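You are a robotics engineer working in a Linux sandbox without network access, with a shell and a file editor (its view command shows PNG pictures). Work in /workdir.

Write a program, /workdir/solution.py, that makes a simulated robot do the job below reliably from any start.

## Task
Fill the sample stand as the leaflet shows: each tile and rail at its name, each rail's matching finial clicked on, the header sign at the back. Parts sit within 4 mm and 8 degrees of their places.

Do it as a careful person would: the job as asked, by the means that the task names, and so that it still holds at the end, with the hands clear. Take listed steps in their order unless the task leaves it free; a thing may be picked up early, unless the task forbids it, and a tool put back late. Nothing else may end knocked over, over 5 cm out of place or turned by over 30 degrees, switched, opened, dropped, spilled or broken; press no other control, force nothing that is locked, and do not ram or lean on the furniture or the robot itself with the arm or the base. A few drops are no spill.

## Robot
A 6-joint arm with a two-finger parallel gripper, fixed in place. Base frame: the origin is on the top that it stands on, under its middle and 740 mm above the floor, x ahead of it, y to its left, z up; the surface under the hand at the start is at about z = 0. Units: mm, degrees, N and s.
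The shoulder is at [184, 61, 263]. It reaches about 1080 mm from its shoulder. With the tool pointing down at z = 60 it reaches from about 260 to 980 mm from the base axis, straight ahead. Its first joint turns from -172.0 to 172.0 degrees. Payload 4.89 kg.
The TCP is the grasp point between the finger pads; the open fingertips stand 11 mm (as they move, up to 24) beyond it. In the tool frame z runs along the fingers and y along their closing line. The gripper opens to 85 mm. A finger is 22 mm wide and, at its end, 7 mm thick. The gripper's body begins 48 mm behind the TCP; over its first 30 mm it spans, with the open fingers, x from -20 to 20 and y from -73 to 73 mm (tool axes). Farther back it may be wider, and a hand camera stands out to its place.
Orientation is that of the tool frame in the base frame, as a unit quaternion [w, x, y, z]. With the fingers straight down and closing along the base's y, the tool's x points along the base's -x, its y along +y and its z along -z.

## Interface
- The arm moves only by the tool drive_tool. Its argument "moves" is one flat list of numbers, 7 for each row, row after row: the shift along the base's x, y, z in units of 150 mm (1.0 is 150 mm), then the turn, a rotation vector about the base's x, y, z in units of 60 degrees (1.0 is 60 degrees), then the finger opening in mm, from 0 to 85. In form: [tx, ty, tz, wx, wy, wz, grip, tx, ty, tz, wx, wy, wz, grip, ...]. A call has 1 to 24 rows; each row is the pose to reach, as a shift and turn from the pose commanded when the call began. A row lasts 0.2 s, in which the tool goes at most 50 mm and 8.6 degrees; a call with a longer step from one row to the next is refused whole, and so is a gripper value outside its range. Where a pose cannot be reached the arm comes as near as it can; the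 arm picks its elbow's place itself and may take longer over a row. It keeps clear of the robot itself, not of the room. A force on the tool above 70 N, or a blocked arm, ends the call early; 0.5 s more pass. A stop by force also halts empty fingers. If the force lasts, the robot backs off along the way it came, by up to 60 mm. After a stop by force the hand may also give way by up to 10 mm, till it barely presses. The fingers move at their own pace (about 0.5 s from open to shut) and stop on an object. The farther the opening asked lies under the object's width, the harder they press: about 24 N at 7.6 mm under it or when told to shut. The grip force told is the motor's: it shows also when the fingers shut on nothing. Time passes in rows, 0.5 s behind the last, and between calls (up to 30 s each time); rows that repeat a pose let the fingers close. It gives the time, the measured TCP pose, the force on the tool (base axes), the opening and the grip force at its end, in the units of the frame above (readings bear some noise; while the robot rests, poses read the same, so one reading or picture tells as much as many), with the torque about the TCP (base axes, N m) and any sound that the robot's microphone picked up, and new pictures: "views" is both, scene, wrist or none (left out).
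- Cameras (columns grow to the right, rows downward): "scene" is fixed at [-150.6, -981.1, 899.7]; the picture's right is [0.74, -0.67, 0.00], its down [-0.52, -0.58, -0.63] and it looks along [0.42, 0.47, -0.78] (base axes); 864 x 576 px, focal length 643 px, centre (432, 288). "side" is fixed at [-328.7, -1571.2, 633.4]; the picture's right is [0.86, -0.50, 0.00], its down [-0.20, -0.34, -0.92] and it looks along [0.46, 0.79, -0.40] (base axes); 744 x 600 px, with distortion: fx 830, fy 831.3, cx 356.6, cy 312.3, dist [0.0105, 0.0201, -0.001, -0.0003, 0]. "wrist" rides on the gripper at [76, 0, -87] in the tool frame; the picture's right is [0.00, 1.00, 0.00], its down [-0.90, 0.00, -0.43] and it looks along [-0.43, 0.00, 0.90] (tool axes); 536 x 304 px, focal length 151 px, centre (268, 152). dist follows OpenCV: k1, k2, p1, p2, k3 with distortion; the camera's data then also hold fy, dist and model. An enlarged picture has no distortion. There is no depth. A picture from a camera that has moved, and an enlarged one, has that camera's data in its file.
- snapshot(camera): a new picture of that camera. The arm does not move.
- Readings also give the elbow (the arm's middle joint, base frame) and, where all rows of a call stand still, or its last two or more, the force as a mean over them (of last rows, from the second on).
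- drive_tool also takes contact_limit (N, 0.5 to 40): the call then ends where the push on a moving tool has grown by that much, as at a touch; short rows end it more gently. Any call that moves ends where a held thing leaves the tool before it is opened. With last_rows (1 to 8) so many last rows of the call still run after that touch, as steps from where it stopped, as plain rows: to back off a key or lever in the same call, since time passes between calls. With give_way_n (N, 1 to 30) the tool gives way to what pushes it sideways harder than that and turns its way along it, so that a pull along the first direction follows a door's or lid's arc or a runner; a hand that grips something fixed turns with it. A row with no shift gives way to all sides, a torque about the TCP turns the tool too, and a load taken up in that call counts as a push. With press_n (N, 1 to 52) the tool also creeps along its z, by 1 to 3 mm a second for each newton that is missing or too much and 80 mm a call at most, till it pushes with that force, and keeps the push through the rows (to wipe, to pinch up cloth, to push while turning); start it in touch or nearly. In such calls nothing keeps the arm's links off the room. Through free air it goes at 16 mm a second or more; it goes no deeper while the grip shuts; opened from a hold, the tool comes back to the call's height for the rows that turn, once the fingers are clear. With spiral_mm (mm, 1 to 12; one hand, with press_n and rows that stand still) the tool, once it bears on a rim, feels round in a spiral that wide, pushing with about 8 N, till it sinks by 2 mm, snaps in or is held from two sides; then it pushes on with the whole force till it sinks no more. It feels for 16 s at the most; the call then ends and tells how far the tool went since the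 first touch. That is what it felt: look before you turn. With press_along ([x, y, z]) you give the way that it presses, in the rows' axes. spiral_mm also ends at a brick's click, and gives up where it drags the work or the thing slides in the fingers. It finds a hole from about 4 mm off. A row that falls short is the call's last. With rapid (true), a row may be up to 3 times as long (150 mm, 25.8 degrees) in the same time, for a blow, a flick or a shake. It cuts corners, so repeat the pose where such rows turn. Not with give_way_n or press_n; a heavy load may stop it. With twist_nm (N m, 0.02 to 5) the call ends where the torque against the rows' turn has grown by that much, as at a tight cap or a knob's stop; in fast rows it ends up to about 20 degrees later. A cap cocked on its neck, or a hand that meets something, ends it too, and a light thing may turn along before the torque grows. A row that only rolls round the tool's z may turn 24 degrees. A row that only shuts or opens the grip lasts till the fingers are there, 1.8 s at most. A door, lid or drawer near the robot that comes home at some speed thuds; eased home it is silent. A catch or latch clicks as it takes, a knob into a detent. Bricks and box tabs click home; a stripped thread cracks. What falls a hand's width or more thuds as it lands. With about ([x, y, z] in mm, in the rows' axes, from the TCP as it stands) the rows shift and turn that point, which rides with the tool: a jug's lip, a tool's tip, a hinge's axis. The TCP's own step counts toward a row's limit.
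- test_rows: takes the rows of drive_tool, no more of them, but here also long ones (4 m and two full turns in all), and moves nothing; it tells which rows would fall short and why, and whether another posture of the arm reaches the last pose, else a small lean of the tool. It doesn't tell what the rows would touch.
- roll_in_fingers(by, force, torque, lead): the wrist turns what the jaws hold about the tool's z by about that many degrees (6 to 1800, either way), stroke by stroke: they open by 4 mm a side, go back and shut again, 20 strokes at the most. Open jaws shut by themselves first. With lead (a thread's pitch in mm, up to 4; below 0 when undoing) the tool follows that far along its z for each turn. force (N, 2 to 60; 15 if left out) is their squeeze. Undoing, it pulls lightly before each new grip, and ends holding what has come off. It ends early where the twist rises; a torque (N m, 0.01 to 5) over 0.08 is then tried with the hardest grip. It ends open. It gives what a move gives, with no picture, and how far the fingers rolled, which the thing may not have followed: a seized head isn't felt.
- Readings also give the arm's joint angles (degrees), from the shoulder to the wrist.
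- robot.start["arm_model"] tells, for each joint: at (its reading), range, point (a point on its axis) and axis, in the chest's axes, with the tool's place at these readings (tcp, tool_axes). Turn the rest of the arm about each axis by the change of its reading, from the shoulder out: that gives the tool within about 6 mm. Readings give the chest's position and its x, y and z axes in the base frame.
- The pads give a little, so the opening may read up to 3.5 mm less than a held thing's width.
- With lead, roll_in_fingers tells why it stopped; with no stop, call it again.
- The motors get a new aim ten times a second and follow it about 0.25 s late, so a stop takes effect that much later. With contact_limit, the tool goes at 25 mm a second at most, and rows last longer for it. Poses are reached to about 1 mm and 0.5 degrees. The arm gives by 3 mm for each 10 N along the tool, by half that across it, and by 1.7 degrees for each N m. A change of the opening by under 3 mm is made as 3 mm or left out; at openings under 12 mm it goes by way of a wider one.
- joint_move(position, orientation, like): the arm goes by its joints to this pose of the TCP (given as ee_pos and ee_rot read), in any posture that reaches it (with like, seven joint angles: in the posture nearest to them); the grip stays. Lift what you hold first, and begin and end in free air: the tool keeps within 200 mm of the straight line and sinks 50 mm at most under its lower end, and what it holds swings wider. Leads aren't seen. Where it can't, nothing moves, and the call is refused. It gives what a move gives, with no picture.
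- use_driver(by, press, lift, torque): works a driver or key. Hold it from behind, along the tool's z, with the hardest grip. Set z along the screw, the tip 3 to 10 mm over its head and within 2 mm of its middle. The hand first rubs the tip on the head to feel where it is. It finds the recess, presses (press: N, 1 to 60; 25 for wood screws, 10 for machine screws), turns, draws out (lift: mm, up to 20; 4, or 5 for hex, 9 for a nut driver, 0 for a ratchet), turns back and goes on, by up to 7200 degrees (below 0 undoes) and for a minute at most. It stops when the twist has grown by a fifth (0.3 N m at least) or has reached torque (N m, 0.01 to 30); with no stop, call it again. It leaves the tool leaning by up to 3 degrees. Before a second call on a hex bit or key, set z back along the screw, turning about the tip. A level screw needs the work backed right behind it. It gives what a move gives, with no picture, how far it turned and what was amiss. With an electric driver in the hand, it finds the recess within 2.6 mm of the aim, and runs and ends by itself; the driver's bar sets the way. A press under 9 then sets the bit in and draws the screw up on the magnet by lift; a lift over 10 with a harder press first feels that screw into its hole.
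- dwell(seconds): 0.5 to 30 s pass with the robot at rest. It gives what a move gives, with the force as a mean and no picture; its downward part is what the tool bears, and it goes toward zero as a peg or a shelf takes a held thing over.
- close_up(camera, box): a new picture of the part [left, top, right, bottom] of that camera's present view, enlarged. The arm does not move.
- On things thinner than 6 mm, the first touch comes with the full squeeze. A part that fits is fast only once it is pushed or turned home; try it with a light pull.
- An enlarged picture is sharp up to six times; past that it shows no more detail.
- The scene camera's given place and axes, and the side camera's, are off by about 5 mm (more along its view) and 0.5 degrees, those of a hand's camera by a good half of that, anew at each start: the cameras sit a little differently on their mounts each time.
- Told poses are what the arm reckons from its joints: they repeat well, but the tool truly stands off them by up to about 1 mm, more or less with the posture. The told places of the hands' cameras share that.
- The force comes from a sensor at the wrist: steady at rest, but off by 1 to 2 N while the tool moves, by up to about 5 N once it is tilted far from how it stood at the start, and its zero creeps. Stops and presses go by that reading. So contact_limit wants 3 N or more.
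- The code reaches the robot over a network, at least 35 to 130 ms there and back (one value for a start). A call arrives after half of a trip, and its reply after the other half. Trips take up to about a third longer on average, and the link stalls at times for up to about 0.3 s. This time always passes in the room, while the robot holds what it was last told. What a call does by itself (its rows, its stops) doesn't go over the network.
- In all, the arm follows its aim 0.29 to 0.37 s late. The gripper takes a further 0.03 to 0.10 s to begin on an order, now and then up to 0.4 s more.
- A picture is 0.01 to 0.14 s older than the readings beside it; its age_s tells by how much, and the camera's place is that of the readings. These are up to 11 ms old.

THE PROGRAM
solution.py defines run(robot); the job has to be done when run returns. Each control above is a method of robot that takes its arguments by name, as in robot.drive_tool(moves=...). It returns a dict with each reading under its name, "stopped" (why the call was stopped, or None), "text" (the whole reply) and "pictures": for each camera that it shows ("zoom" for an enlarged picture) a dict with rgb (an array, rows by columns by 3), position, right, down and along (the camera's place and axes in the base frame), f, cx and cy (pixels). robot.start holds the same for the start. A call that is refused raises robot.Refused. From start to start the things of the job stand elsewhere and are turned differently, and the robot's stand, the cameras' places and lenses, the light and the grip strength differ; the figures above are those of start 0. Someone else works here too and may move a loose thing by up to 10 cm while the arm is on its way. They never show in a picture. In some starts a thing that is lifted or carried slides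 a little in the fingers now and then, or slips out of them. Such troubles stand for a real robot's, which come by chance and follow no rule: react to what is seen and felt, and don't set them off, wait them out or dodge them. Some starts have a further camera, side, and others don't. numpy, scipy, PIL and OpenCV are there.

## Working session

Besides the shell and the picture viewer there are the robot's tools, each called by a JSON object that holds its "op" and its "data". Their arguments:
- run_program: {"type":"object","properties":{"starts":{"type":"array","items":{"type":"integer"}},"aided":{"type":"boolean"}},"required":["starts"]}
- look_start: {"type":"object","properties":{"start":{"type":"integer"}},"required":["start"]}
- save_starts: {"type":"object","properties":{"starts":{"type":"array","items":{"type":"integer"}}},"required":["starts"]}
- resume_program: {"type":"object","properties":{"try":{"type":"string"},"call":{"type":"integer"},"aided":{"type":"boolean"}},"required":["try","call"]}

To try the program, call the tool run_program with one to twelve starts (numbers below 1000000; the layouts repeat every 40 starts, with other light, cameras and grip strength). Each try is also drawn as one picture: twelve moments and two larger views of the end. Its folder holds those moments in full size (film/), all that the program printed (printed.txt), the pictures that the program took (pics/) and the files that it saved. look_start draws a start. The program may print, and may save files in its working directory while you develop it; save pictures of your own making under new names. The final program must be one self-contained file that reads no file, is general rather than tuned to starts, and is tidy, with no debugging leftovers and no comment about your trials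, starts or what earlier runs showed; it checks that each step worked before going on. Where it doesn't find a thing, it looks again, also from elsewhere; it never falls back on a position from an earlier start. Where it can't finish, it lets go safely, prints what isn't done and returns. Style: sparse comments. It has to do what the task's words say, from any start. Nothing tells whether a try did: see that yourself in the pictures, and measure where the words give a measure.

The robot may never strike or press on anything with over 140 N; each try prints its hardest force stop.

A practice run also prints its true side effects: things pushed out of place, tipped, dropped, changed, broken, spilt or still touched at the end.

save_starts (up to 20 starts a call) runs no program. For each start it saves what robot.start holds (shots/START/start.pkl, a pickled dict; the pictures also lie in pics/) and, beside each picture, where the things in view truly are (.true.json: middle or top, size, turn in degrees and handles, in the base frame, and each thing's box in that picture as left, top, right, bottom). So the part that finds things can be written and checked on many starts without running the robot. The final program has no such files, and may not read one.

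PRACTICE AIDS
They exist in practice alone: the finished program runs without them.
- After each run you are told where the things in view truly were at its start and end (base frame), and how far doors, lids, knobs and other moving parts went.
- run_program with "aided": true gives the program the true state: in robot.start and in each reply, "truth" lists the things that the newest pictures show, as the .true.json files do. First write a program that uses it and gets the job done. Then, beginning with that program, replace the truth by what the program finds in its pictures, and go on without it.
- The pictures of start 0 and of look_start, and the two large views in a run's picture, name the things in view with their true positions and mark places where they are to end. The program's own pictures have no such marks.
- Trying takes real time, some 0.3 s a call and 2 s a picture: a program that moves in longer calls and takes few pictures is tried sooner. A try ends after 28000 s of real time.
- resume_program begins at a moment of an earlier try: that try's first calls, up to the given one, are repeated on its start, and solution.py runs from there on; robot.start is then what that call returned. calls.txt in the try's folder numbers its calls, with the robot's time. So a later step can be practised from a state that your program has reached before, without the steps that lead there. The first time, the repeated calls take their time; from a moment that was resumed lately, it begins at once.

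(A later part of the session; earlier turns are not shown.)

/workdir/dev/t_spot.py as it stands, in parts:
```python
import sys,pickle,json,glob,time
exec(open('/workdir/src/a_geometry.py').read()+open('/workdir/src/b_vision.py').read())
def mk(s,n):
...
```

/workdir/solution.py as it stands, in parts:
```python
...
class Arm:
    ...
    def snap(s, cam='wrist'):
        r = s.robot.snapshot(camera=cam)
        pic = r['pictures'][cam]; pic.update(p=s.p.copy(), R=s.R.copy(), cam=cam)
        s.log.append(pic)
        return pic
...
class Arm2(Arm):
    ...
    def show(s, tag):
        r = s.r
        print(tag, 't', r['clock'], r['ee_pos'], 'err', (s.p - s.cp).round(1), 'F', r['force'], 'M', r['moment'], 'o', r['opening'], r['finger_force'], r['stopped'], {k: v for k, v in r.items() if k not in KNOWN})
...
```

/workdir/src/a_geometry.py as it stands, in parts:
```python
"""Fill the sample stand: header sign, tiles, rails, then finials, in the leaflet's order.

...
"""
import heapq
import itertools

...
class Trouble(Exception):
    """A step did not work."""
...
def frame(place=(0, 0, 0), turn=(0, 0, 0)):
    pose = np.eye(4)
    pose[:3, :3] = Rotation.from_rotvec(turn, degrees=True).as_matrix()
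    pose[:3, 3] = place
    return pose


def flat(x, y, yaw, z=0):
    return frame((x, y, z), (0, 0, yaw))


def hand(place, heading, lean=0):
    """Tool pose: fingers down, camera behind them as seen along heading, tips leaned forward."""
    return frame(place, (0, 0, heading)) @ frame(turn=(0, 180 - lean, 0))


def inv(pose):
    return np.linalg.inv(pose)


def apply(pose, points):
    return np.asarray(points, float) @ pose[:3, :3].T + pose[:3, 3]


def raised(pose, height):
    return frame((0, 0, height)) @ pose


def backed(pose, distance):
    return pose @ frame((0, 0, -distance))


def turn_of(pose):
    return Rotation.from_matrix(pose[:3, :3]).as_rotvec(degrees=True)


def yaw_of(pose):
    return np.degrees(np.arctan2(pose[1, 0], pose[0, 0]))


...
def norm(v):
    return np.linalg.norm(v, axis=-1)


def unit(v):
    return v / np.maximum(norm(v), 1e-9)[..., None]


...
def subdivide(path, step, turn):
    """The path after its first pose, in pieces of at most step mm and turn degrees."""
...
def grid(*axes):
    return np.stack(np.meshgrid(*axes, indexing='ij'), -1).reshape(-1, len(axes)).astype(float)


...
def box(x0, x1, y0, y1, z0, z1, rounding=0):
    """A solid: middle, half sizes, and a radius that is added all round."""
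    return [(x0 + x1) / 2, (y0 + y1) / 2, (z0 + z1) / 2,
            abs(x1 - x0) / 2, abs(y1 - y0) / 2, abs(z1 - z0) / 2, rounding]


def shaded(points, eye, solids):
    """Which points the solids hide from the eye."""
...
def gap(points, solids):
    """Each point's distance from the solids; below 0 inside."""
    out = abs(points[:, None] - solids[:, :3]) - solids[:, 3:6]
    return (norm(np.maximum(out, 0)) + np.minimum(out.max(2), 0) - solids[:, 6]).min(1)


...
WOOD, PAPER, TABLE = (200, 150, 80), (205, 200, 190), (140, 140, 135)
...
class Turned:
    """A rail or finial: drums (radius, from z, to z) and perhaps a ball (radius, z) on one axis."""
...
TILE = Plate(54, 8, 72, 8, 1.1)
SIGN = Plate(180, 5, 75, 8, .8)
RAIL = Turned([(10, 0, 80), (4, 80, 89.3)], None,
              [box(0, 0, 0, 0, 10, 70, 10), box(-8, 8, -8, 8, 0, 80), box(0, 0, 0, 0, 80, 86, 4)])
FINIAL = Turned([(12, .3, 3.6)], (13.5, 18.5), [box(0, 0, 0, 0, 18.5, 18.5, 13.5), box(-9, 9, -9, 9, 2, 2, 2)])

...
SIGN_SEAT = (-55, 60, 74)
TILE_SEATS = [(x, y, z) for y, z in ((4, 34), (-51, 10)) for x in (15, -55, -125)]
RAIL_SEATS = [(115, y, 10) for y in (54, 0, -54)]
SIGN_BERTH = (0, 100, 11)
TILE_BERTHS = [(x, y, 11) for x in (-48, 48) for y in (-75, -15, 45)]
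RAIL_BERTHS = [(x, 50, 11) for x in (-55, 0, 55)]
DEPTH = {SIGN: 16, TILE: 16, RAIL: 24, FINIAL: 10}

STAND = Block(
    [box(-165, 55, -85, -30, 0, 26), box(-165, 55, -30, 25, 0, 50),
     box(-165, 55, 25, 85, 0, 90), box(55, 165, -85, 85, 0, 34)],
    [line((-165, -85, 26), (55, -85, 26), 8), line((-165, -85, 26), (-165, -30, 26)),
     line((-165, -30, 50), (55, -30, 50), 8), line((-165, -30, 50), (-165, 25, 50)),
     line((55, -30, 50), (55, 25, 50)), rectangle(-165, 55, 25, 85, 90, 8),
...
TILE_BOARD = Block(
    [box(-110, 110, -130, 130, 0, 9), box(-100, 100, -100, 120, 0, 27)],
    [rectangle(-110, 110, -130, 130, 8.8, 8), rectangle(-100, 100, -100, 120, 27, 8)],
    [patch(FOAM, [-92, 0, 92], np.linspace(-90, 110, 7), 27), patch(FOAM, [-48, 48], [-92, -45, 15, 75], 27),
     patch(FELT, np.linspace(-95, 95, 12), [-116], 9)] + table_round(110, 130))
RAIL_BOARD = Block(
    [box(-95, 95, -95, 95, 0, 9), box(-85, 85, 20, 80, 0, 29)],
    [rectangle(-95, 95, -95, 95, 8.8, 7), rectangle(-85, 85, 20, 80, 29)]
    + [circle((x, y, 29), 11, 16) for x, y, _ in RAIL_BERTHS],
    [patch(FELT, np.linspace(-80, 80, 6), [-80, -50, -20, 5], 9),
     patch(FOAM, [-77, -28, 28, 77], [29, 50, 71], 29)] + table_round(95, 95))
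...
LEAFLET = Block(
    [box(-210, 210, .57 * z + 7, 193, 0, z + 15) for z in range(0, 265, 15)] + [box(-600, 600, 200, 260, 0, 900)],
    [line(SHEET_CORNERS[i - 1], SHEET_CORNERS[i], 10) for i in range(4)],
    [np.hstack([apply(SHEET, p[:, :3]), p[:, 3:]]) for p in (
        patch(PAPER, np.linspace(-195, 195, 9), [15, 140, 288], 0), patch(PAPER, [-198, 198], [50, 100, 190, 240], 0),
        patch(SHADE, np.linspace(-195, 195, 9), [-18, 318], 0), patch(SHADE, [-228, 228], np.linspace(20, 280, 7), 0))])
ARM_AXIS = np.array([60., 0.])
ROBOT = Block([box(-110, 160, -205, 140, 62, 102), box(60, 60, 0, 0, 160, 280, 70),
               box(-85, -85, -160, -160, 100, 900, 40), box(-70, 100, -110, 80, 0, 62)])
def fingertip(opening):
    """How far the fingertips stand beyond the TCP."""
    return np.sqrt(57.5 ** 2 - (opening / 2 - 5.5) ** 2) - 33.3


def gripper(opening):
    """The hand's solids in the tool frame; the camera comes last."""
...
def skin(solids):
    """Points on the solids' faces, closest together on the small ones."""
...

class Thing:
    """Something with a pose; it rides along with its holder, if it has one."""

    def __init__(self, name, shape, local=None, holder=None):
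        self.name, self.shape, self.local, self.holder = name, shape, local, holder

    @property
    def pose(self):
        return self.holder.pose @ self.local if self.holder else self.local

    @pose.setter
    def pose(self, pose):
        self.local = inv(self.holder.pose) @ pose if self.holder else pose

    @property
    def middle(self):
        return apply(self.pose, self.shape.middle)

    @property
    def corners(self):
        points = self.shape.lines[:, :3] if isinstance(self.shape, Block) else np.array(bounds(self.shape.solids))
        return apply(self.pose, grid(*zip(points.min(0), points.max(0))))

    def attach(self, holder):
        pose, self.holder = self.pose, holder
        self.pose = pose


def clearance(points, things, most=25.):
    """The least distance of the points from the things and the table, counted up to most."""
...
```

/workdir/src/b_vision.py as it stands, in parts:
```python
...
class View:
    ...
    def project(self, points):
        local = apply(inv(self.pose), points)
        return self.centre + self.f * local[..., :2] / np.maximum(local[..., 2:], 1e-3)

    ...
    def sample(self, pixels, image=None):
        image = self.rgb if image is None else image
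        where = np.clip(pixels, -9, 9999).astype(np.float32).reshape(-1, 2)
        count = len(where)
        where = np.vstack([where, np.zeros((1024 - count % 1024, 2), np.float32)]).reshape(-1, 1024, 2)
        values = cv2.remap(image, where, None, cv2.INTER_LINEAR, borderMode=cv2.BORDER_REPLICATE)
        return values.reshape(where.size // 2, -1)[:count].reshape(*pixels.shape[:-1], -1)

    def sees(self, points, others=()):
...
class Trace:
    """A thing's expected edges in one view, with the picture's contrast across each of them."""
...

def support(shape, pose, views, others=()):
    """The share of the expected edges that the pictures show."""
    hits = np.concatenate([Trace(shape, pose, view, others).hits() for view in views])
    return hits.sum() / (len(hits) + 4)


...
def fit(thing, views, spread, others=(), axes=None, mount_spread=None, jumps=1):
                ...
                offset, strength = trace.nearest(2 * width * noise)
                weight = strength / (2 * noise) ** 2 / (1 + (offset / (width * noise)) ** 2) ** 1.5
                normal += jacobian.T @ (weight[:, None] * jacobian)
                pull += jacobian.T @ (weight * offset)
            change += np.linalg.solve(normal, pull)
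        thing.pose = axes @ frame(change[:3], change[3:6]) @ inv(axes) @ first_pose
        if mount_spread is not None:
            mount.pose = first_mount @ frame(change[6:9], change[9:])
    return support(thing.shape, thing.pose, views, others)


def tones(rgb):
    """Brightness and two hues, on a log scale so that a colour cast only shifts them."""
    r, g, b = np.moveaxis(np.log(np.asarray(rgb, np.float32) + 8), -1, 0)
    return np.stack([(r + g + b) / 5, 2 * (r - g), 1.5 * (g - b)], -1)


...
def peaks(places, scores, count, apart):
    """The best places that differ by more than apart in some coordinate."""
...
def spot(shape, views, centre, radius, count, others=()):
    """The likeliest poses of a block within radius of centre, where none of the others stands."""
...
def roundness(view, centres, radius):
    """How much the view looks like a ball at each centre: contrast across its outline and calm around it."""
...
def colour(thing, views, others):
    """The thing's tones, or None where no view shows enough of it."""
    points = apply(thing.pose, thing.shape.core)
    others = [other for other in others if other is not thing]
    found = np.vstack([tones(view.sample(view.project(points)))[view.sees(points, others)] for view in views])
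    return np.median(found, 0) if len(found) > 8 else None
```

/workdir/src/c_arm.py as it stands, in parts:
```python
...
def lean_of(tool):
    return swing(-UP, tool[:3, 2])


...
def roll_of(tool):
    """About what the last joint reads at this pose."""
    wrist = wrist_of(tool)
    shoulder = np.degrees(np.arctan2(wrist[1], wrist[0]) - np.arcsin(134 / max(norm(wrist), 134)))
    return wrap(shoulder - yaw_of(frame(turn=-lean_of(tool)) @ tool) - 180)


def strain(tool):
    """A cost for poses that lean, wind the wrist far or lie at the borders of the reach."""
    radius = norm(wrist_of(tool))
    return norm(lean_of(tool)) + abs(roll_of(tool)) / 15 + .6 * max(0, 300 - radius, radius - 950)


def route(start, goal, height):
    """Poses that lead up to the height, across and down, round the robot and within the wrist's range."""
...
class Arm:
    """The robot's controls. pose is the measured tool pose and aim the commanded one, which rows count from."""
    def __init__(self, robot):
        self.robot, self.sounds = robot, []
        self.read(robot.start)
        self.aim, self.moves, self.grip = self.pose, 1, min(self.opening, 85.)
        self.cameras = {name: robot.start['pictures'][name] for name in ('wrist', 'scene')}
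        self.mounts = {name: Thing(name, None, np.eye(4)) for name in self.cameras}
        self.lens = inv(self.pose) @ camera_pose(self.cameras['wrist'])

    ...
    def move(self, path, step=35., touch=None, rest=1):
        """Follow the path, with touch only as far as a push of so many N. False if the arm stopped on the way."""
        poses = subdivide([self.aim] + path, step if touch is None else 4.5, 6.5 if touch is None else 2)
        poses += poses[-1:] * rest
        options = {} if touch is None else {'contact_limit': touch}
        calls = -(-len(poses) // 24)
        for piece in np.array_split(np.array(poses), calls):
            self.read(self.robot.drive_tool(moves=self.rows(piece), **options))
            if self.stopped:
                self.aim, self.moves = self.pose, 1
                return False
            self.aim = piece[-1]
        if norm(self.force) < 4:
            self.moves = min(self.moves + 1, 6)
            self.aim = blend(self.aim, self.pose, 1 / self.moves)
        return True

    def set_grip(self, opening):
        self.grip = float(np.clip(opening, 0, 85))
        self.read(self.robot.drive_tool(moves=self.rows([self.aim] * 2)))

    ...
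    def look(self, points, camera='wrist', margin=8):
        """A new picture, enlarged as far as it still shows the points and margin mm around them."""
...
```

```bash
cd /workdir; python3 - <<'EOF'
s=open('src/c_arm.py').read()
s=s.replace("self.aim, self.moves, self.grip = self.pose, 1,","self.aim, self.moves, self.grip = self.pose.copy(), 1,").replace("self.aim, self.moves = self.pose, 1","self.aim, self.moves = self.pose.copy(), 1")
open('src/c_arm.py','w').write(s)
s=open('src/b_vision.py').read()
s=s.replace('''def support(shape, pose, views, others=()):
    """The share of the expected edges that the pictures show."""
    hits = np.concatenate([Trace(shape, pose, view, others).hits() for view in views])
    return hits.sum() / (len(hits) + 4)
''','''def hits(thing, views, others=()):
    """Which of the thing's expected edges the pictures show."""
    others = [other for other in others if other is not thing]
    traces = [Trace(thing.shape, thing.pose, view, others) for view in views]
    return np.concatenate([trace.hits() for trace in traces if len(trace.points)] + [np.zeros(0, bool)])


def support(thing, views, others=()):
    shown = hits(thing, views, others)
    return shown.sum() / (len(shown) + 4)
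''').replace("return support(thing.shape, thing.pose, views, others)","return support(thing, views, others)")
s=s.replace("values.reshape(where.size // 2, -1)[:count].reshape(*pixels.shape[:-1], -1)","values.reshape(-1, 3)[:count].reshape(*pixels.shape[:-1], 3)")
open('src/b_vision.py','w').write(s)
s=open('src/a_geometry.py').read()
s=s.replace("import heapq\n","import functools\nimport heapq\n")
s=s.replace('''class Thing:''','''@functools.cache
def hand_skin(opening):
    return skin(gripper(opening))


class Thing:''')
s=s.replace("FINIAL = Turned(","BALL = Turned([], (13.5, 18.5), [box(0, 0, 0, 0, 18.5, 18.5, 13.5)])\nFINIAL = Turned(")
s=s.replace("DEPTH = {SIGN: 16, TILE: 16, RAIL: 24, FINIAL: 10}",'''FINIAL_SEAT = (0, 0, 80)
DEPTH = {SIGN: 16, TILE: 16, RAIL: 24, FINIAL: 10}
PINCH = {SIGN: 63, TILE: 62, RAIL: 66, FINIAL: 18.5}

# In the order of the leaflet's steps, which is also that of the seats.
ENAMELS = {'yellow': (200, 150, 25), 'black': (28, 28, 30), 'green': (45, 95, 60),
           'cream': (205, 190, 150), 'red': (150, 35, 35), 'blue': (50, 75, 125)}
METALS = {'nickel': (130, 128, 122), 'copper': (150, 75, 45), 'brass': (150, 115, 35)}''')
open('src/a_geometry.py','w').write(s)
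EOF
cat > src/d_bench.py <<'EOF'


# ---------------------------------------------------------------- finding things

def cheapest(options, surcharge):
    """The values of (cost, value) options in the order of cost plus surcharge(value); None rules one out."""
    queue = [(cost, index, False) for index, (cost, _) in enumerate(options)]
    heapq.heapify(queue)
    while queue:
        cost, index, known = heapq.heappop(queue)
        if known:
            yield options[index][1]
        elif (extra := surcharge(options[index][1])) is not None:
            heapq.heappush(queue, (cost + extra, index, True))


def square(centre, half):
    return centre + grid([-half, half], [-half, half], [0])


class Bench:
    """What stands where, how to find it, and how to get about between it."""

    def __init__(self, robot):
        self.arm = Arm(robot)
        self.things = [Thing('robot', ROBOT, np.eye(4))]
        self.stand = Thing('stand', STAND)
        self.floor = 265
        self.white = np.zeros(3)

    @property
    def load(self):
        return next((thing for thing in self.things if thing.holder is self.arm), None)

    def room(self, poses, opening, load=None, ignore=()):
        """The clearance of the hand and its load, given as shape and pose in the hand, at these poses."""
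        points = hand_skin(round(opening))
        if load:
            points = np.vstack([points, apply(load[1], skin(load[0].solids))])
        others = [thing for thing in self.things if thing not in ignore and thing.holder is not self.arm]
        return min(clearance(apply(pose, points), others) for pose in poses)

    def way_to(self, goal):
        """The lowest clear path to the goal that the arm can follow, or None."""
        start, part = self.arm.aim, self.load
        load = part and (part.shape, part.local)
        opening = self.arm.opening if part else self.arm.grip
        ends = min(self.room([start, goal], opening, load), 8)
        if abs(roll_of(goal)) > 168 or self.room([goal], opening, load) < 1:
            return None
        for height in (0, 110, 140, 170, 200, 240, 290, 350):
            path = route(start, goal, height)
            across = path[:1] + subdivide(path[:-1], 25, 12)
            legs = subdivide([start, path[0]], 25, 12) + subdivide(path[-2:], 25, 12)
            if (min(pose[2, 3] for pose in across) > self.floor and self.room(across, opening, load) > 18
                    and self.room(legs, opening, load) > ends - 2):
                return path if self.arm.reaches(path) else None
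        return None

    def follow(self, path):
        if not self.arm.move(path, step=28 if self.load else 42):
            raise Trouble(f'the arm stopped on its way: {self.arm.stopped}')

    def go_to_any(self, goals):
        for goal in itertools.islice(goals, 40):
            if path := self.way_to(goal):
                return self.follow(path)
        raise Trouble('no clear way leads there')

    def overlook(self, point, distance, heading, slope=15):
        """Bring the hand camera to look down on the point, about along the heading and slope degrees off plumb."""
        options = []
        for turn, lean, further, steeper in itertools.product(
                range(-180, 180, 20), (0, -15, -30, 15, 30), (0, 60, 130), (0, 15, -15)):
            pose = hand((0, 0, 0), heading + turn, lean)
            tilt = np.radians(np.clip(slope + steeper, 0, 42))
            sight = pose[:3, :3] @ (-np.sin(tilt), 0, np.cos(tilt))
            pose[:3, 3] = point - (distance + further) * sight - (pose @ self.arm.lens)[:3, 3]
            if pose[2, 3] > self.floor and abs(roll_of(pose)) < 165:
                options.append((strain(pose) + abs(turn) / 2 + further / 3 + abs(steeper), pose))

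        def hidden(pose):
            eye = (pose @ self.arm.lens)[:3, 3]
            points = np.array([point + 30 * unit(eye - point)])
            for thing in self.things:
                back = inv(thing.pose)
                if thing is not self.load and shaded(apply(back, points), apply(back, eye), thing.shape.solids)[0]:
                    return 150
            return 0

        self.go_to_any(cheapest(options, hidden))

    def locate(self, block, centres, radius, needed=.6):
        """Search for a block from above each centre in turn, and add it to the things."""
        others = [thing for thing in self.things if thing is not block]
        fixed = [thing for thing in others if isinstance(thing.shape, Block) and thing.shape is not LEAFLET]
        riders = [thing for thing in others if thing.holder is block]
        for centre, heading in centres:
            self.overlook(centre, 430, heading)
            area = square(centre, radius + 150)
            views = [self.arm.look(area), self.arm.look(area, 'scene')]
            trials = []
            for pose in spot(block.shape, views, centre, radius, 4, fixed):
                for block.pose in (pose, pose @ flat(0, 0, 180))[:1 if block.shape in (STAND, LEAFLET) else 2]:
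                    trials.append((fit(block, views[:1], [8, 8, 1, .3, .3, 3], fixed + riders, jumps=2), block.pose))
            for _, block.pose in sorted(trials, key=lambda trial: -trial[0])[:3]:
                view = self.arm.look(block.corners, margin=25)
                if fit(block, [view], [3, 3, 1, .3, .3, 1.5], others, jumps=2) > needed:
                    self.things = others + [block]
                    return True
        return False

    def around(self, centre, heading):
        """Places to look from: the centre, then a ring about it."""
        yield centre, heading
        yield centre, heading + 180
        for turn in range(0, 360, 90):
            yield apply(flat(*centre[:2], heading + turn), (0, 250, 0)), heading

    def find_stand(self):
        views = [self.arm.view(picture, name) for name, picture in self.arm.cameras.items()]
        guesses = [(pose[:3, 3], yaw_of(pose) + 90) for pose in spot(STAND, views, ARM_AXIS, 1000, 3, self.things)]
        sweep = [(apply(flat(*ARM_AXIS, turn), (550, 0, 0)), turn) for turn in (0, -40, 40, -80, 80)]
        if not (self.locate(self.stand, guesses, 120) or self.locate(self.stand, sweep, 350)):
            raise Trouble('the stand is not to be found')

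    def calibrate(self):
        """Look at the stand from all sides, and fit both cameras' mounts to it."""
        stand, views = self.stand, []
        for turn, distance in ((90, 300), (180, 240), (0, 240), (270, 300)):
            self.overlook(apply(stand.pose, (0, 0, 45)), distance, yaw_of(stand.pose) + turn)
            views.append(self.arm.look(stand.corners))
            if fit(stand, views[-1:], [4, 4, 3, .5, .5, 1], self.things, jumps=2) < .55:
                return False
        stand.pose = flat(*stand.pose[:2, 3], yaw_of(stand.pose))
        if fit(stand, views, [3, 3, .7, .12, .12, 1], self.things, mount_spread=[3, 3, 3, .35, .35, .35], jumps=2) < .7:
            return False
        fit(stand, [self.arm.look(stand.corners, 'scene', 40)], np.zeros(6), self.things,
            mount_spread=[5, 5, 8, .5, .5, .5], jumps=2)
        paper = apply(stand.pose, STAND.patches[(STAND.patches[:, 3:] == PAPER).all(1), :3])
        seen = np.vstack([tones(view.sample(view.project(paper)))[view.sees(paper)] for view in views])
        self.white = np.median(seen[seen[:, 0] >= np.median(seen[:, 0])], 0) - tones(PAPER)
        return True

    def name_parts(self, parts, views, palette, kind):
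        """Give each part the name whose colour fits it best."""
        found = [colour(part, views, self.things) for part in parts]
        if any(tone is None for tone in found):
            return False
        found, wanted = np.array(found), tones(list(palette.values()))
        costs = norm((found - found.mean(0))[:, None] - (wanted - wanted.mean(0))) ** 2
        for row, column in zip(*linear_sum_assignment(costs)):
            parts[row].name = f'{list(palette)[column]} {kind}'
        return True

    def take_stock(self, board, parts, palette, kind):
        """Check that the board holds these parts, and tell them apart."""
        self.things += parts
        for turn in (90, 270, 45, 135):
            self.overlook(apply(board.pose, (0, 0, 40)), 280, yaw_of(board.pose) + turn, 22)
            view = self.arm.look(np.vstack([thing.corners for thing in parts + [board]]))
            if fit(board, [view], [4, 4, 1, .15, .15, 1.5], self.things, jumps=2) < .5:
                self.relocate(board)
            elif (all(fit(part, [view], [.7, .7, .3, .7, .7, .3], self.things) > .4 for part in parts)
                  and self.name_parts([part for part in parts if part.shape is not SIGN], [view], palette, kind)):
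                return
        raise Trouble(f'the {board.name} does not hold all its parts')

    def relocate(self, block):
        pose = block.pose
        if not self.locate(block, self.around(pose[:3, 3], yaw_of(pose) + 90), 160, .5):
            block.pose = pose
            raise Trouble(f'the {block.name} is not to be found')

    def survey(self):
        self.find_stand()
        centre, heading = self.stand.pose[:3, 3], yaw_of(self.stand.pose) + 90
        boards = Thing('tile board', TILE_BOARD), Thing('rail board', RAIL_BOARD)
        for block in (*boards, Thing('leaflet', LEAFLET)):
            if not self.locate(block, self.around(centre, heading), 520, .55) and block in boards:
                raise Trouble(f'the {block.name} is not to be found')
        tiles = [Thing('tile', TILE, frame(berth), boards[0]) for berth in TILE_BERTHS]
        sign = Thing('header sign', SIGN, frame(SIGN_BERTH), boards[0])
        rails = [Thing('rail', RAIL, frame(berth), boards[1]) for berth in RAIL_BERTHS]
        self.floor = 125
        for _ in range(3):
            if self.calibrate():
                break
            self.relocate(self.stand)
        else:
            raise Trouble('the cameras do not agree on the stand')
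        self.take_stock(boards[0], tiles + [sign], ENAMELS, 'tile')
        self.take_stock(boards[1], rails, METALS, 'rail')
        self.floor = 65

    def resting(self, spots):
        """The lowest heights at which a finial's ball has room at these spots."""
        points = np.c_[spots, np.full(len(spots), 16.)]
        crowded = np.ones(len(points), bool)
        for _ in range(22):
            crowded[crowded] = np.min([gap(apply(inv(thing.pose), points[crowded]), thing.shape.solids)
                                       for thing in self.things if isinstance(thing.shape, Block)], 0) < 11.6
            points[crowded, 2] += 4.5
        return points[~crowded]

    def scan(self, centre, half, heading):
        """Whatever looks like a loose finial round the centre, from two sides; the likeliest first."""
        views = []
        for turn in (0, 120):
            self.overlook(centre, 200 + half, heading + turn)
            views.append(self.arm.look(square(centre, .8 * half)))
        steps = np.arange(-half, half, 2.5)
        points = self.resting(centre[:2] + grid(steps, steps))
        for thing in self.things:
            if not isinstance(thing.shape, Block):
                points = points[gap(apply(inv(thing.pose), points), thing.shape.solids) > 8]
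        seen = [view.sees(points, self.things) for view in views]
        scores = sum(roundness(view, points, 13.5) * mask for view, mask in zip(views, seen)) / (sum(seen) + .3)
        found = []
        for point, score in peaks(points, scores, 6, 16):
            ball = Thing('ball', BALL, frame(point - BALL.middle))
            shown = fit(ball, views, [1.5, 1.5, 3, 0, 0, 0], self.things)
            tone = colour(ball, views, self.things)
            if score > .1 and tone is not None:
                found.append((score, shown, tone - self.white, ball.middle))
        return found

    def examine(self, point):
        """Look closely at a finial from two sides. Gives its pose and tones, or None if there is none."""
        ball, views = Thing('ball', BALL, frame(point - BALL.middle)), []
        heading = yaw_of(self.arm.aim) + 180
        for turn in (0, -90 if roll_of(self.arm.aim) < 0 else 90):
            self.overlook(ball.middle, 170, heading + turn, 33)
            views.append(self.arm.look(ball.middle, margin=32))
            if fit(ball, views, [3, 3, 3, 0, 0, 0], self.things, jumps=2) < .45:
                return None
        finial, trials = Thing('finial', FINIAL), []
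        leans = [(0, 0, 0)] + [apply(flat(0, 0, turn), (tilt, 0, 0)) for tilt in (30, 58, 86) for turn in range(0, 360, 30)]
        for lean in leans:
            finial.pose = frame(ball.middle, lean) @ frame(-FINIAL.middle)
            doubt = 10 if any(lean) else .3
            fit(finial, views, [.3, .3, .3, doubt, doubt, 0], self.things)
            shown = hits(finial, views, self.things)
            trials.append((shown.sum() - 1.1 * (~shown).sum() + (0 if any(lean) else 6), finial.pose))
        return max(trials, key=lambda trial: trial[0])[1], colour(ball, views, self.things) - self.white

    def find_finial(self, name, centres):
        wanted = tones(list(METALS.values()))[:, 1:]

        def metal(tone):
            return list(METALS)[np.argmin(norm(wanted - tone[1:]))] + ' finial'

        for centre, half in centres:
            found = self.scan(centre, half, yaw_of(self.stand.pose) + 90)
            for score, shown, tone, point in found:
                if shown > .5 and metal(tone) != name and not self.named(metal(tone)):
                    self.things.append(Thing(metal(tone), FINIAL, frame(point - FINIAL.middle)))
            for score, shown, tone, point in found:
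                if metal(tone) == name and (seen := self.examine(point)) and metal(seen[1]) == name:
                    self.things.append(Thing(name, FINIAL, seen[0]))
                    return self.things[-1]
        raise Trouble(f'the {name} is not to be found')

    def named(self, name):
        return next((thing for thing in self.things if thing.name == name), None)
EOF
cat > src/e_job.py <<'EOF'


# ---------------------------------------------------------------- handling

def levelled(part):
    """The part's pose; a round one is spun about its axis until its y lies level."""
    pose = part.pose
    if isinstance(part.shape, Plate):
        return pose
    return pose @ flat(0, 0, np.degrees(np.arctan2(-pose[2, 1], -pose[2, 0])) if pose[2, 2] < .99 else 0)


def crowding(room):
    """A cost for passing close by something; None where there is no room."""
    return None if room < .8 else 6 * max(0, 6 - room)


class Job(Bench):
    def __init__(self, robot):
        super().__init__(robot)
        self.homes = {}

    def seat(self, part):
        holder, place = self.homes[part.name]
        return self.named(holder).pose @ frame(place)

    def placings(self, part, held, width):
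        """Spins of the seat with which the hand has room to put the part there, the best first."""
        spins = {SIGN: [0], TILE: [0, 180]}.get(part.shape, range(0, 360, 15))
        seat, rise = self.seat(part), frame((0, 0, DEPTH[part.shape] + 20))
        options = []
        for spin in spins:
            tool = seat @ flat(0, 0, spin) @ inv(held)
            if abs(roll_of(tool)) < 165:
                options.append((strain(tool) + (20 if spin and part.shape is TILE else 0), spin))

        def surcharge(spin):
            tools = [seat @ lift @ flat(0, 0, spin) @ inv(held) for lift in (np.eye(4), rise)]
            return crowding(self.room(tools + [backed(tools[0], 30)], width + 8, ignore=[part]))

        return cheapest(options, surcharge)

    def grasps(self, part):
        """Ways to take the part: its pose in the hand, the width held and the opening; the best first."""
        shape, pose = part.shape, levelled(part)
        part.pose = pose
        plate = isinstance(shape, Plate)
        options = []
        for spin, slant, bite, spare in itertools.product(
                range(0, 360, 90 if plate else 15), (0, 15, -15, 30, -30, 45, -45), (10, 6, 3), (14, 7)):
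            width = shape.width if plate and spin % 180 else shape.thickness
            held = inv(backed(hand((0, 0, PINCH[shape]), spin, slant), fingertip(width) - bite))
            tool = pose @ inv(held)
            if width + spare <= 85 and norm(lean_of(tool)) < 56 and abs(roll_of(tool)) < 165:
                cost = strain(tool) + abs(slant) + 4 * (10 - bite) + 60 * abs(tool[2, 1]) + 60 * (width > 30)
                options.append((cost, (held, width, width + spare)))

        def surcharge(option):
            held, width, opening = option
            tool = pose @ inv(held)
            return crowding(min(self.room([tool, backed(tool, 20), backed(tool, 40)], opening),
                                self.room([tool], width, ignore=[part])))

        return cheapest(options, surcharge)

    def fetch(self, part):
        arm = self.arm
        for held, width, opening in itertools.islice(self.grasps(part), 40):
            tool = part.pose @ inv(held)
            arm.grip = opening
            if next(self.placings(part, held, width), None) is not None and (path := self.way_to(backed(tool, 40))):
                if arm.reaches(path + [tool]):
                    break
        else:
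            raise Trouble('there is no way to take it')
        self.follow(path)
        view = arm.look(part.corners)
        spread = [1.5, 1.5, .5, .1, .1, 0] if part.shape is FINIAL else [1, 1, .5, .7, .7, .4]
        if fit(part, [view], spread, self.things) < .5:
            raise Trouble('it is not where it was')
        tool = part.pose @ inv(held)
        arrived = arm.move([backed(tool, 25), tool], touch=6)
        if arrived:
            arm.set_grip(0)
        if not arrived or not -4 < arm.opening - width < 2:
            arm.set_grip(opening)
            arm.move([backed(arm.aim, 45)])
            raise Trouble('the fingers did not get hold of it')
        rise = DEPTH[part.shape] + 20
        part.holder, part.local = arm, held
        self.follow([raised(arm.aim, rise)])

    def sight(self, part):
        """Measure the held part and its seat in the same pictures."""
        arm, seat = self.arm, self.seat(part)
        points = np.vstack([part.corners, apply(seat, square(np.array([0, 0, DEPTH[part.shape]]), 30))])
        views = [arm.look(points), arm.look(points, 'scene', 30)]
        if fit(self.stand, views[:1], [1, 1, .4, .1, .1, .3], self.things) < .5:
            raise Trouble('the stand is not where it was')
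        if fit(self.stand, views[1:], np.zeros(6), self.things, mount_spread=[1, 1, 1, .1, .1, .1]) < .55:
            views.pop()
        if part.shape is FINIAL:
            rail = self.named(self.homes[part.name][0])
            fit(rail, views, [.2, .2, .2, .7, .7, 0], self.things, rail.pose @ frame((0, 0, 12)))
        axes = arm.pose @ frame(apply(part.local, (0, 0, PINCH[part.shape])))
        spread = np.array([1.5, .4, 2, .5, 2, .5])
        first = part.local
        if fit(part, views, spread, self.things, axes) < .6:
            part.local = first
            if fit(part, views, spread * [4, 1, 4, 2, 4, 2], self.things, axes, jumps=2) < .5:
                raise Trouble('it is not to be seen in the hand')

    def height_of(self, part):
        return (inv(self.seat(part)) @ part.pose)[2, 3]

    def insert(self, part):
        arm, depth = self.arm, DEPTH[part.shape]

        def tool_at(height):
            return self.seat(part) @ flat(0, 0, spin, height) @ inv(part.local)

        for spin in itertools.islice(self.placings(part, part.local, arm.opening), 20):
            if (path := self.way_to(tool_at(depth + 22))) and arm.reaches(path + [tool_at(0)]):
                break
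        else:
            raise Trouble('there is no way to its place')
        self.follow(path)
        for _ in range(5):
            self.sight(part)
            change = inv(arm.pose) @ tool_at(depth + 22)
            if norm(change[:3, 3]) > 3 or norm(turn_of(change)) > 2.5:
                self.follow([tool_at(depth + 22)])
                self.sight(part)
            heard = len(arm.sounds)
            arm.move([tool_at(depth + 8), tool_at(-5)], touch=5)
            if self.height_of(part) < depth - 6 and (part.shape is not FINIAL or self.click(part, heard)):
                return
            self.follow([tool_at(depth + 22)])
        raise Trouble('it does not go in')

    def click(self, part, heard):
        """Press the finial down until it is heard to snap."""
        arm, down = self.arm, -self.seat(part)[:3, 2]
        start = arm.aim
        for push in range(7, 24, 3):
            if len(arm.sounds) > heard or norm(arm.force) > 36:
                break
            arm.move([frame(push * down) @ start], step=3)
        arm.move([start])
        return len(arm.sounds) > heard

    def release(self, part):
        arm = self.arm
        part.attach(self.named(self.homes[part.name][0]))
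        arm.set_grip(arm.opening + 10)
        self.follow([backed(arm.aim, 40)])

    def is_seated(self, part, views):
        seat = self.seat(part)
        change = inv(seat) @ part.pose
        part.pose = seat @ flat(0, 0, yaw_of(change))
        spread = [.5, .5, 1.5, 1.5, 1.5, .4 if isinstance(part.shape, Plate) else 0]
        shown = fit(part, views, spread, self.things, part.pose @ frame((0, 0, DEPTH[part.shape] / 2)))
        return shown > .5 and abs(self.height_of(part)) < 2.5

    def mount(self, name):
        part = self.named(name)
        for _ in range(4):
            try:
                if name.endswith('finial'):
                    centres = [(self.named('rail board').pose[:3, 3], 260)] * 2
                    if part:
                        self.things.remove(part)
                        centres.insert(0, (part.middle * [1, 1, 0], 140))
                    part = self.find_finial(name, centres)
                self.fetch(part)
                self.insert(part)
                self.release(part)
                if self.is_seated(part, [self.arm.look(part.corners)]):
                    return
                raise Trouble('it does not sit in its place')
            except Trouble as trouble:
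                print(f'{name}: {trouble}')
                if self.load:
                    raise
        raise Trouble(f'the {name} is not in its place')

    def do(self):
        self.survey()
        self.homes['header sign'] = 'stand', SIGN_SEAT
        self.homes.update({f'{name} tile': ('stand', seat) for name, seat in zip(ENAMELS, TILE_SEATS)})
        self.homes.update({f'{name} rail': ('stand', seat) for name, seat in zip(METALS, RAIL_SEATS)})
        self.homes.update({f'{name} finial': (f'{name} rail', FINIAL_SEAT) for name in METALS})
        for name in self.homes:
            self.mount(name)
        self.overlook(apply(self.stand.pose, (0, 0, 60)), 330, yaw_of(self.stand.pose) + 90, 30)
        self.arm.look(self.stand.corners, margin=50)


def run(robot):
    try:
        Job(robot).do()
    except Trouble as trouble:
        print('Not done:', trouble)
EOF
cat > dev/hooks.py <<'EOF'


# ======== development hooks
import pickle, time, traceback, sys
np.set_printoptions(precision=2, suppress=True, linewidth=170)
LOG, T0 = [], time.time()
STATE = {}
def _desc(p): return f'{p[:3,3]} yaw {yaw_of(p):.1f} up {np.degrees(np.arcsin(p[:2,2]))}'
def say(*a): print(f"[{STATE.get('clock',0):.0f}]", *a)
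_fit = fit
def fit(thing, views, spread, others=(), axes=None, mount_spread=None, jumps=1):
    before, mb = thing.pose, views[0].mount.pose
    s = _fit(thing, views, spread, others, axes, mount_spread, jumps)
    caller = sys._getframe(1).f_code.co_name
    if not (thing.name == 'finial') and not (caller == 'locate' and spread[0] == 8) and caller != 'scan':
        d = inv(before) @ thing.pose
        m = f' mount {views[0].mount.pose[:3,3]} {turn_of(views[0].mount.pose)}' if mount_spread is not None else ''
        say(f' fit {caller} {thing.name} v{[v.index for v in views]} {s:.2f} d{d[:3,3]} {turn_of(d)}{m}')
        for v in views:
            LOG[v.index]['fits'].append((thing.name, [k for k, x in globals().items() if x is thing.shape][0], thing.pose, v.mount.pose))
    return s
_view = Arm.view
def view(self, picture, camera):
    v = _view(self, picture, camera); v.index = len(LOG)
    job = STATE.get('job')
    LOG.append(dict(picture={k: picture[k] for k in ('f', 'cx', 'cy')}, jpg=cv2.imencode('.png', np.asarray(picture['rgb']))[1], told=v.told, mount=v.mount.pose, tool=v.tool, opening=v.opening, camera=camera, fits=[], who=sys._getframe(2).f_code.co_name,
        things=[(t.name, [k for k, x in globals().items() if x is t.shape][0], t.pose) for t in job.things] if job else [], clock=STATE.get('clock'), truth=STATE.get('truth')))
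    return v
Arm.view = view
_read = Arm.read
def read(self, reply):
    _read(self, reply); STATE['clock'] = reply.get('clock', 0); STATE['q'] = reply.get('joint angles')
    if self.stopped: say('  stop:', self.stopped[:110], self.pose[:3, 3], 'F', self.force, 'o', self.opening)
    if reply.get('heard'): say('  HEARD', reply['heard'], 'F', self.force)
Arm.read = read
_reaches = Arm.reaches
def reaches(self, path):
    r = _reaches(self, path)
    if not r: say('  unreachable', path[-1][:3, 3], lean_of(path[-1]), round(roll_of(path[-1])))
    return r
Arm.reaches = reaches
def _wrap(cls, name, show=None):
    f = getattr(cls, name)
    def g(self, *a, **k):
        r = f(self, *a, **k)
        if show: show(self, r, *a, **k)
        return r
    setattr(cls, name, g)
_wrap(Bench, 'locate', lambda s, r, b, *a: say('located', b.name, r, _desc(b.pose)))
_wrap(Bench, 'calibrate', lambda s, r: say('calibrated', r, _desc(s.stand.pose), 'white', s.white))
_wrap(Bench, 'name_parts', lambda s, r, parts, views, *a: say('named', [(p.name, p.local[:2, 3].round(), colour(p, views, s.things) - s.white) for p in parts] if r else r))
_wrap(Bench, 'scan', lambda s, r, *a: say('scan', *[f'\n     {x[0]:.2f} {x[1]:.2f} {x[2]} {x[3]}' for x in r]))
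_wrap(Bench, 'examine', lambda s, r, *a: say('examine', r and (_desc(r[0]), r[1])))
_wrap(Job, 'fetch', lambda s, r, p: say('fetched', p.name, 'o', s.arm.opening, 'lean', lean_of(s.arm.aim), 'roll', round(roll_of(s.arm.aim)), STATE['q'][-1]))
_wrap(Job, 'sight', lambda s, r, p: say('sight', p.name, 'in hand', p.local[:3, 3], np.degrees(p.local[:2, 2]), 'over seat', _desc(inv(s.seat(p)) @ p.pose)))
_wrap(Job, 'insert', lambda s, r, p: say('inserted', p.name, _desc(inv(s.seat(p)) @ p.pose), 'lean', lean_of(s.arm.aim), 'roll', round(roll_of(s.arm.aim))))
_wrap(Job, 'is_seated', lambda s, r, p, v: say('seated', p.name, r, _desc(inv(s.seat(p)) @ p.pose)))
_init = Job.__init__
def init(self, robot):
    _init(self, robot); STATE['job'] = self
Job.__init__ = init
_run = run
def run(robot):
    import io, contextlib
    out = io.StringIO()
    with contextlib.redirect_stdout(out):
        try:
            _run(robot)
        except Exception:
            print(traceback.format_exc())
        say('END real', round(time.time() - T0), 'cpu', round(time.process_time()))
    open('trace.txt', 'w').write(out.getvalue())
    pickle.dump(LOG, open('log.pkl', 'wb'))
    print('\n'.join(l[:200] for l in out.getvalue().splitlines() if not l.startswith(('[', '     ')) or 'END' in l))
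EOF
cat > dev/build.sh <<'EOF'
#!/bin/bash
cd /workdir; cat src/*.py > solution.py; [ "$1" = final ] || cat dev/hooks.py >> solution.py; python3 -c "import solution" && wc -l solution.py
EOF
chmod +x dev/build.sh; dev/build.sh; python3 - <<'EOF'
import sys; sys.path.insert(0,'/workdir')
from solution import *
print(len(hand_skin(20)), len(skin(TILE.solids)), len(skin(FINIAL.solids)))
st=Thing('s',STAND,np.eye(4)); h=Thing('h',SIGN,frame(SIGN_SEAT))
t=time.time()
for o in (8,16,22):
    tool=frame(TILE_SEATS[0])@backed(hand((0,0,62),0,0),fingertip(8)-10); print(tool[:3,3],clearance(apply(tool,hand_skin(o)),[st,h]))
print(time.time()-t)
EOF
```

```text
1291 solution.py
2546 84 148
[ 15.     4.   110.18] 3.605551275463989
[ 15.     4.   110.18] 1.7000000000000028
[ 15.     4.   110.18] -0.10000000000000142
0.005847454071044922
```

```bash
cd /workdir; python3 - <<'EOF'
s=open('src/e_job.py').read()
s=s.replace("return None if room < .8 else 6 * max(0, 6 - room)","return None if room < -2.5 else 6 * max(0, 6 - room) + 100 * (room < .8)")
open('src/e_job.py','w').write(s)
EOF
dev/build.sh
```

```text
1291 solution.py
```

{"op": "run_program", "data": {"starts": [6], "aided": true}}

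```text
start 6: the program ran to its end; ended at 700 s after 450 calls; force stops 0; side effects: none; picture: runs/009_start6/film.png
truly, at the start (base frame, mm): sample stand middle [520.0, -300.0, 45.0], turned -180.0 degrees; blue enamel tile middle [770.0, -328.0, 47.0], turned -177.0 degrees; red enamel tile middle [869.0, -383.0, 47.0], turned -177.0 degrees; cream enamel tile middle [767.0, -268.0, 47.0], turned -177.0 degrees; green enamel tile middle [863.0, -264.0, 47.0], turned -177.0 degrees; black enamel tile middle [773.0, -388.0, 47.0], turned -177.0 degrees; yellow enamel tile middle [866.0, -323.0, 47.0], turned -177.0 degrees; header sign middle [823.0, -441.0, 49.0], turned -177.0 degrees; brass rail sample middle [230.0, -370.0, 56.0], turned -180.0 degrees; copper rail sample middle [175.0, -370.0, 56.0], turned -180.0 degrees; nickel rail sample middle [285.0, -370.0, 56.0], turned -180.0 degrees; brass finial middle [175.0, -275.0, 25.0], turned 0.0 degrees; copper finial middle [302.0, -236.0, 25.0], turned 0.0 degrees; nickel finial middle [297.0, -179.0, 16.0], turned 121.0 degrees; stand leaflet middle [250.0, -575.0, 133.0], turned 180.0 degrees; rail board middle [230.0, -320.0, 15.0], turned -180.0 degrees
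truly, at the end (base frame, mm): sample stand middle [520.0, -300.0, 45.0], turned -180.0 degrees; blue enamel tile middle [645.0, -249.0, 46.0], turned 180.0 degrees; red enamel tile middle [575.0, -249.0, 46.0], turned -180.0 degrees; cream enamel tile middle [505.0, -249.0, 46.0], turned -180.0 degrees; green enamel tile middle [645.0, -304.0, 70.0], turned 180.0 degrees; black enamel tile middle [575.0, -304.0, 70.0], turned -180.0 degrees; yellow enamel tile middle [505.0, -304.0, 70.0], turned -180.0 degrees; header sign middle [576.0, -360.0, 112.0], turned 180.0 degrees; brass rail sample middle [405.0, -246.0, 55.0], turned -150.0 degrees; copper rail sample middle [406.0, -300.0, 55.0], turned -150.0 degrees; nickel rail sample middle [405.0, -354.0, 55.0], turned -165.0 degrees; brass finial middle [175.0, -275.0, 25.0], turned 0.0 degrees; copper finial middle [302.0, -236.0, 25.0], turned 1.0 degrees; nickel finial middle [297.0, -179.0, 16.0], turned 121.0 degrees; rail board middle [230.0, -320.0, 15.0], turned 180.0 degrees; stand leaflet middle [250.0, -577.0, 133.0], turned 180.0 degrees
solution.py:326: RuntimeWarning: invalid value encountered in sqrt
  return np.sqrt(57.5 ** 2 - (opening / 2 - 5.5) ** 2) - 33.3
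nickel finial: the nickel finial is not to be found
nickel finial: the nickel finial is not to be found
nickel finial: the nickel finial is not to be found
nickel finial: the nickel finial is not to be found
Not done: the nickel finial is not in its place
[700] END real 317 cpu 97
```

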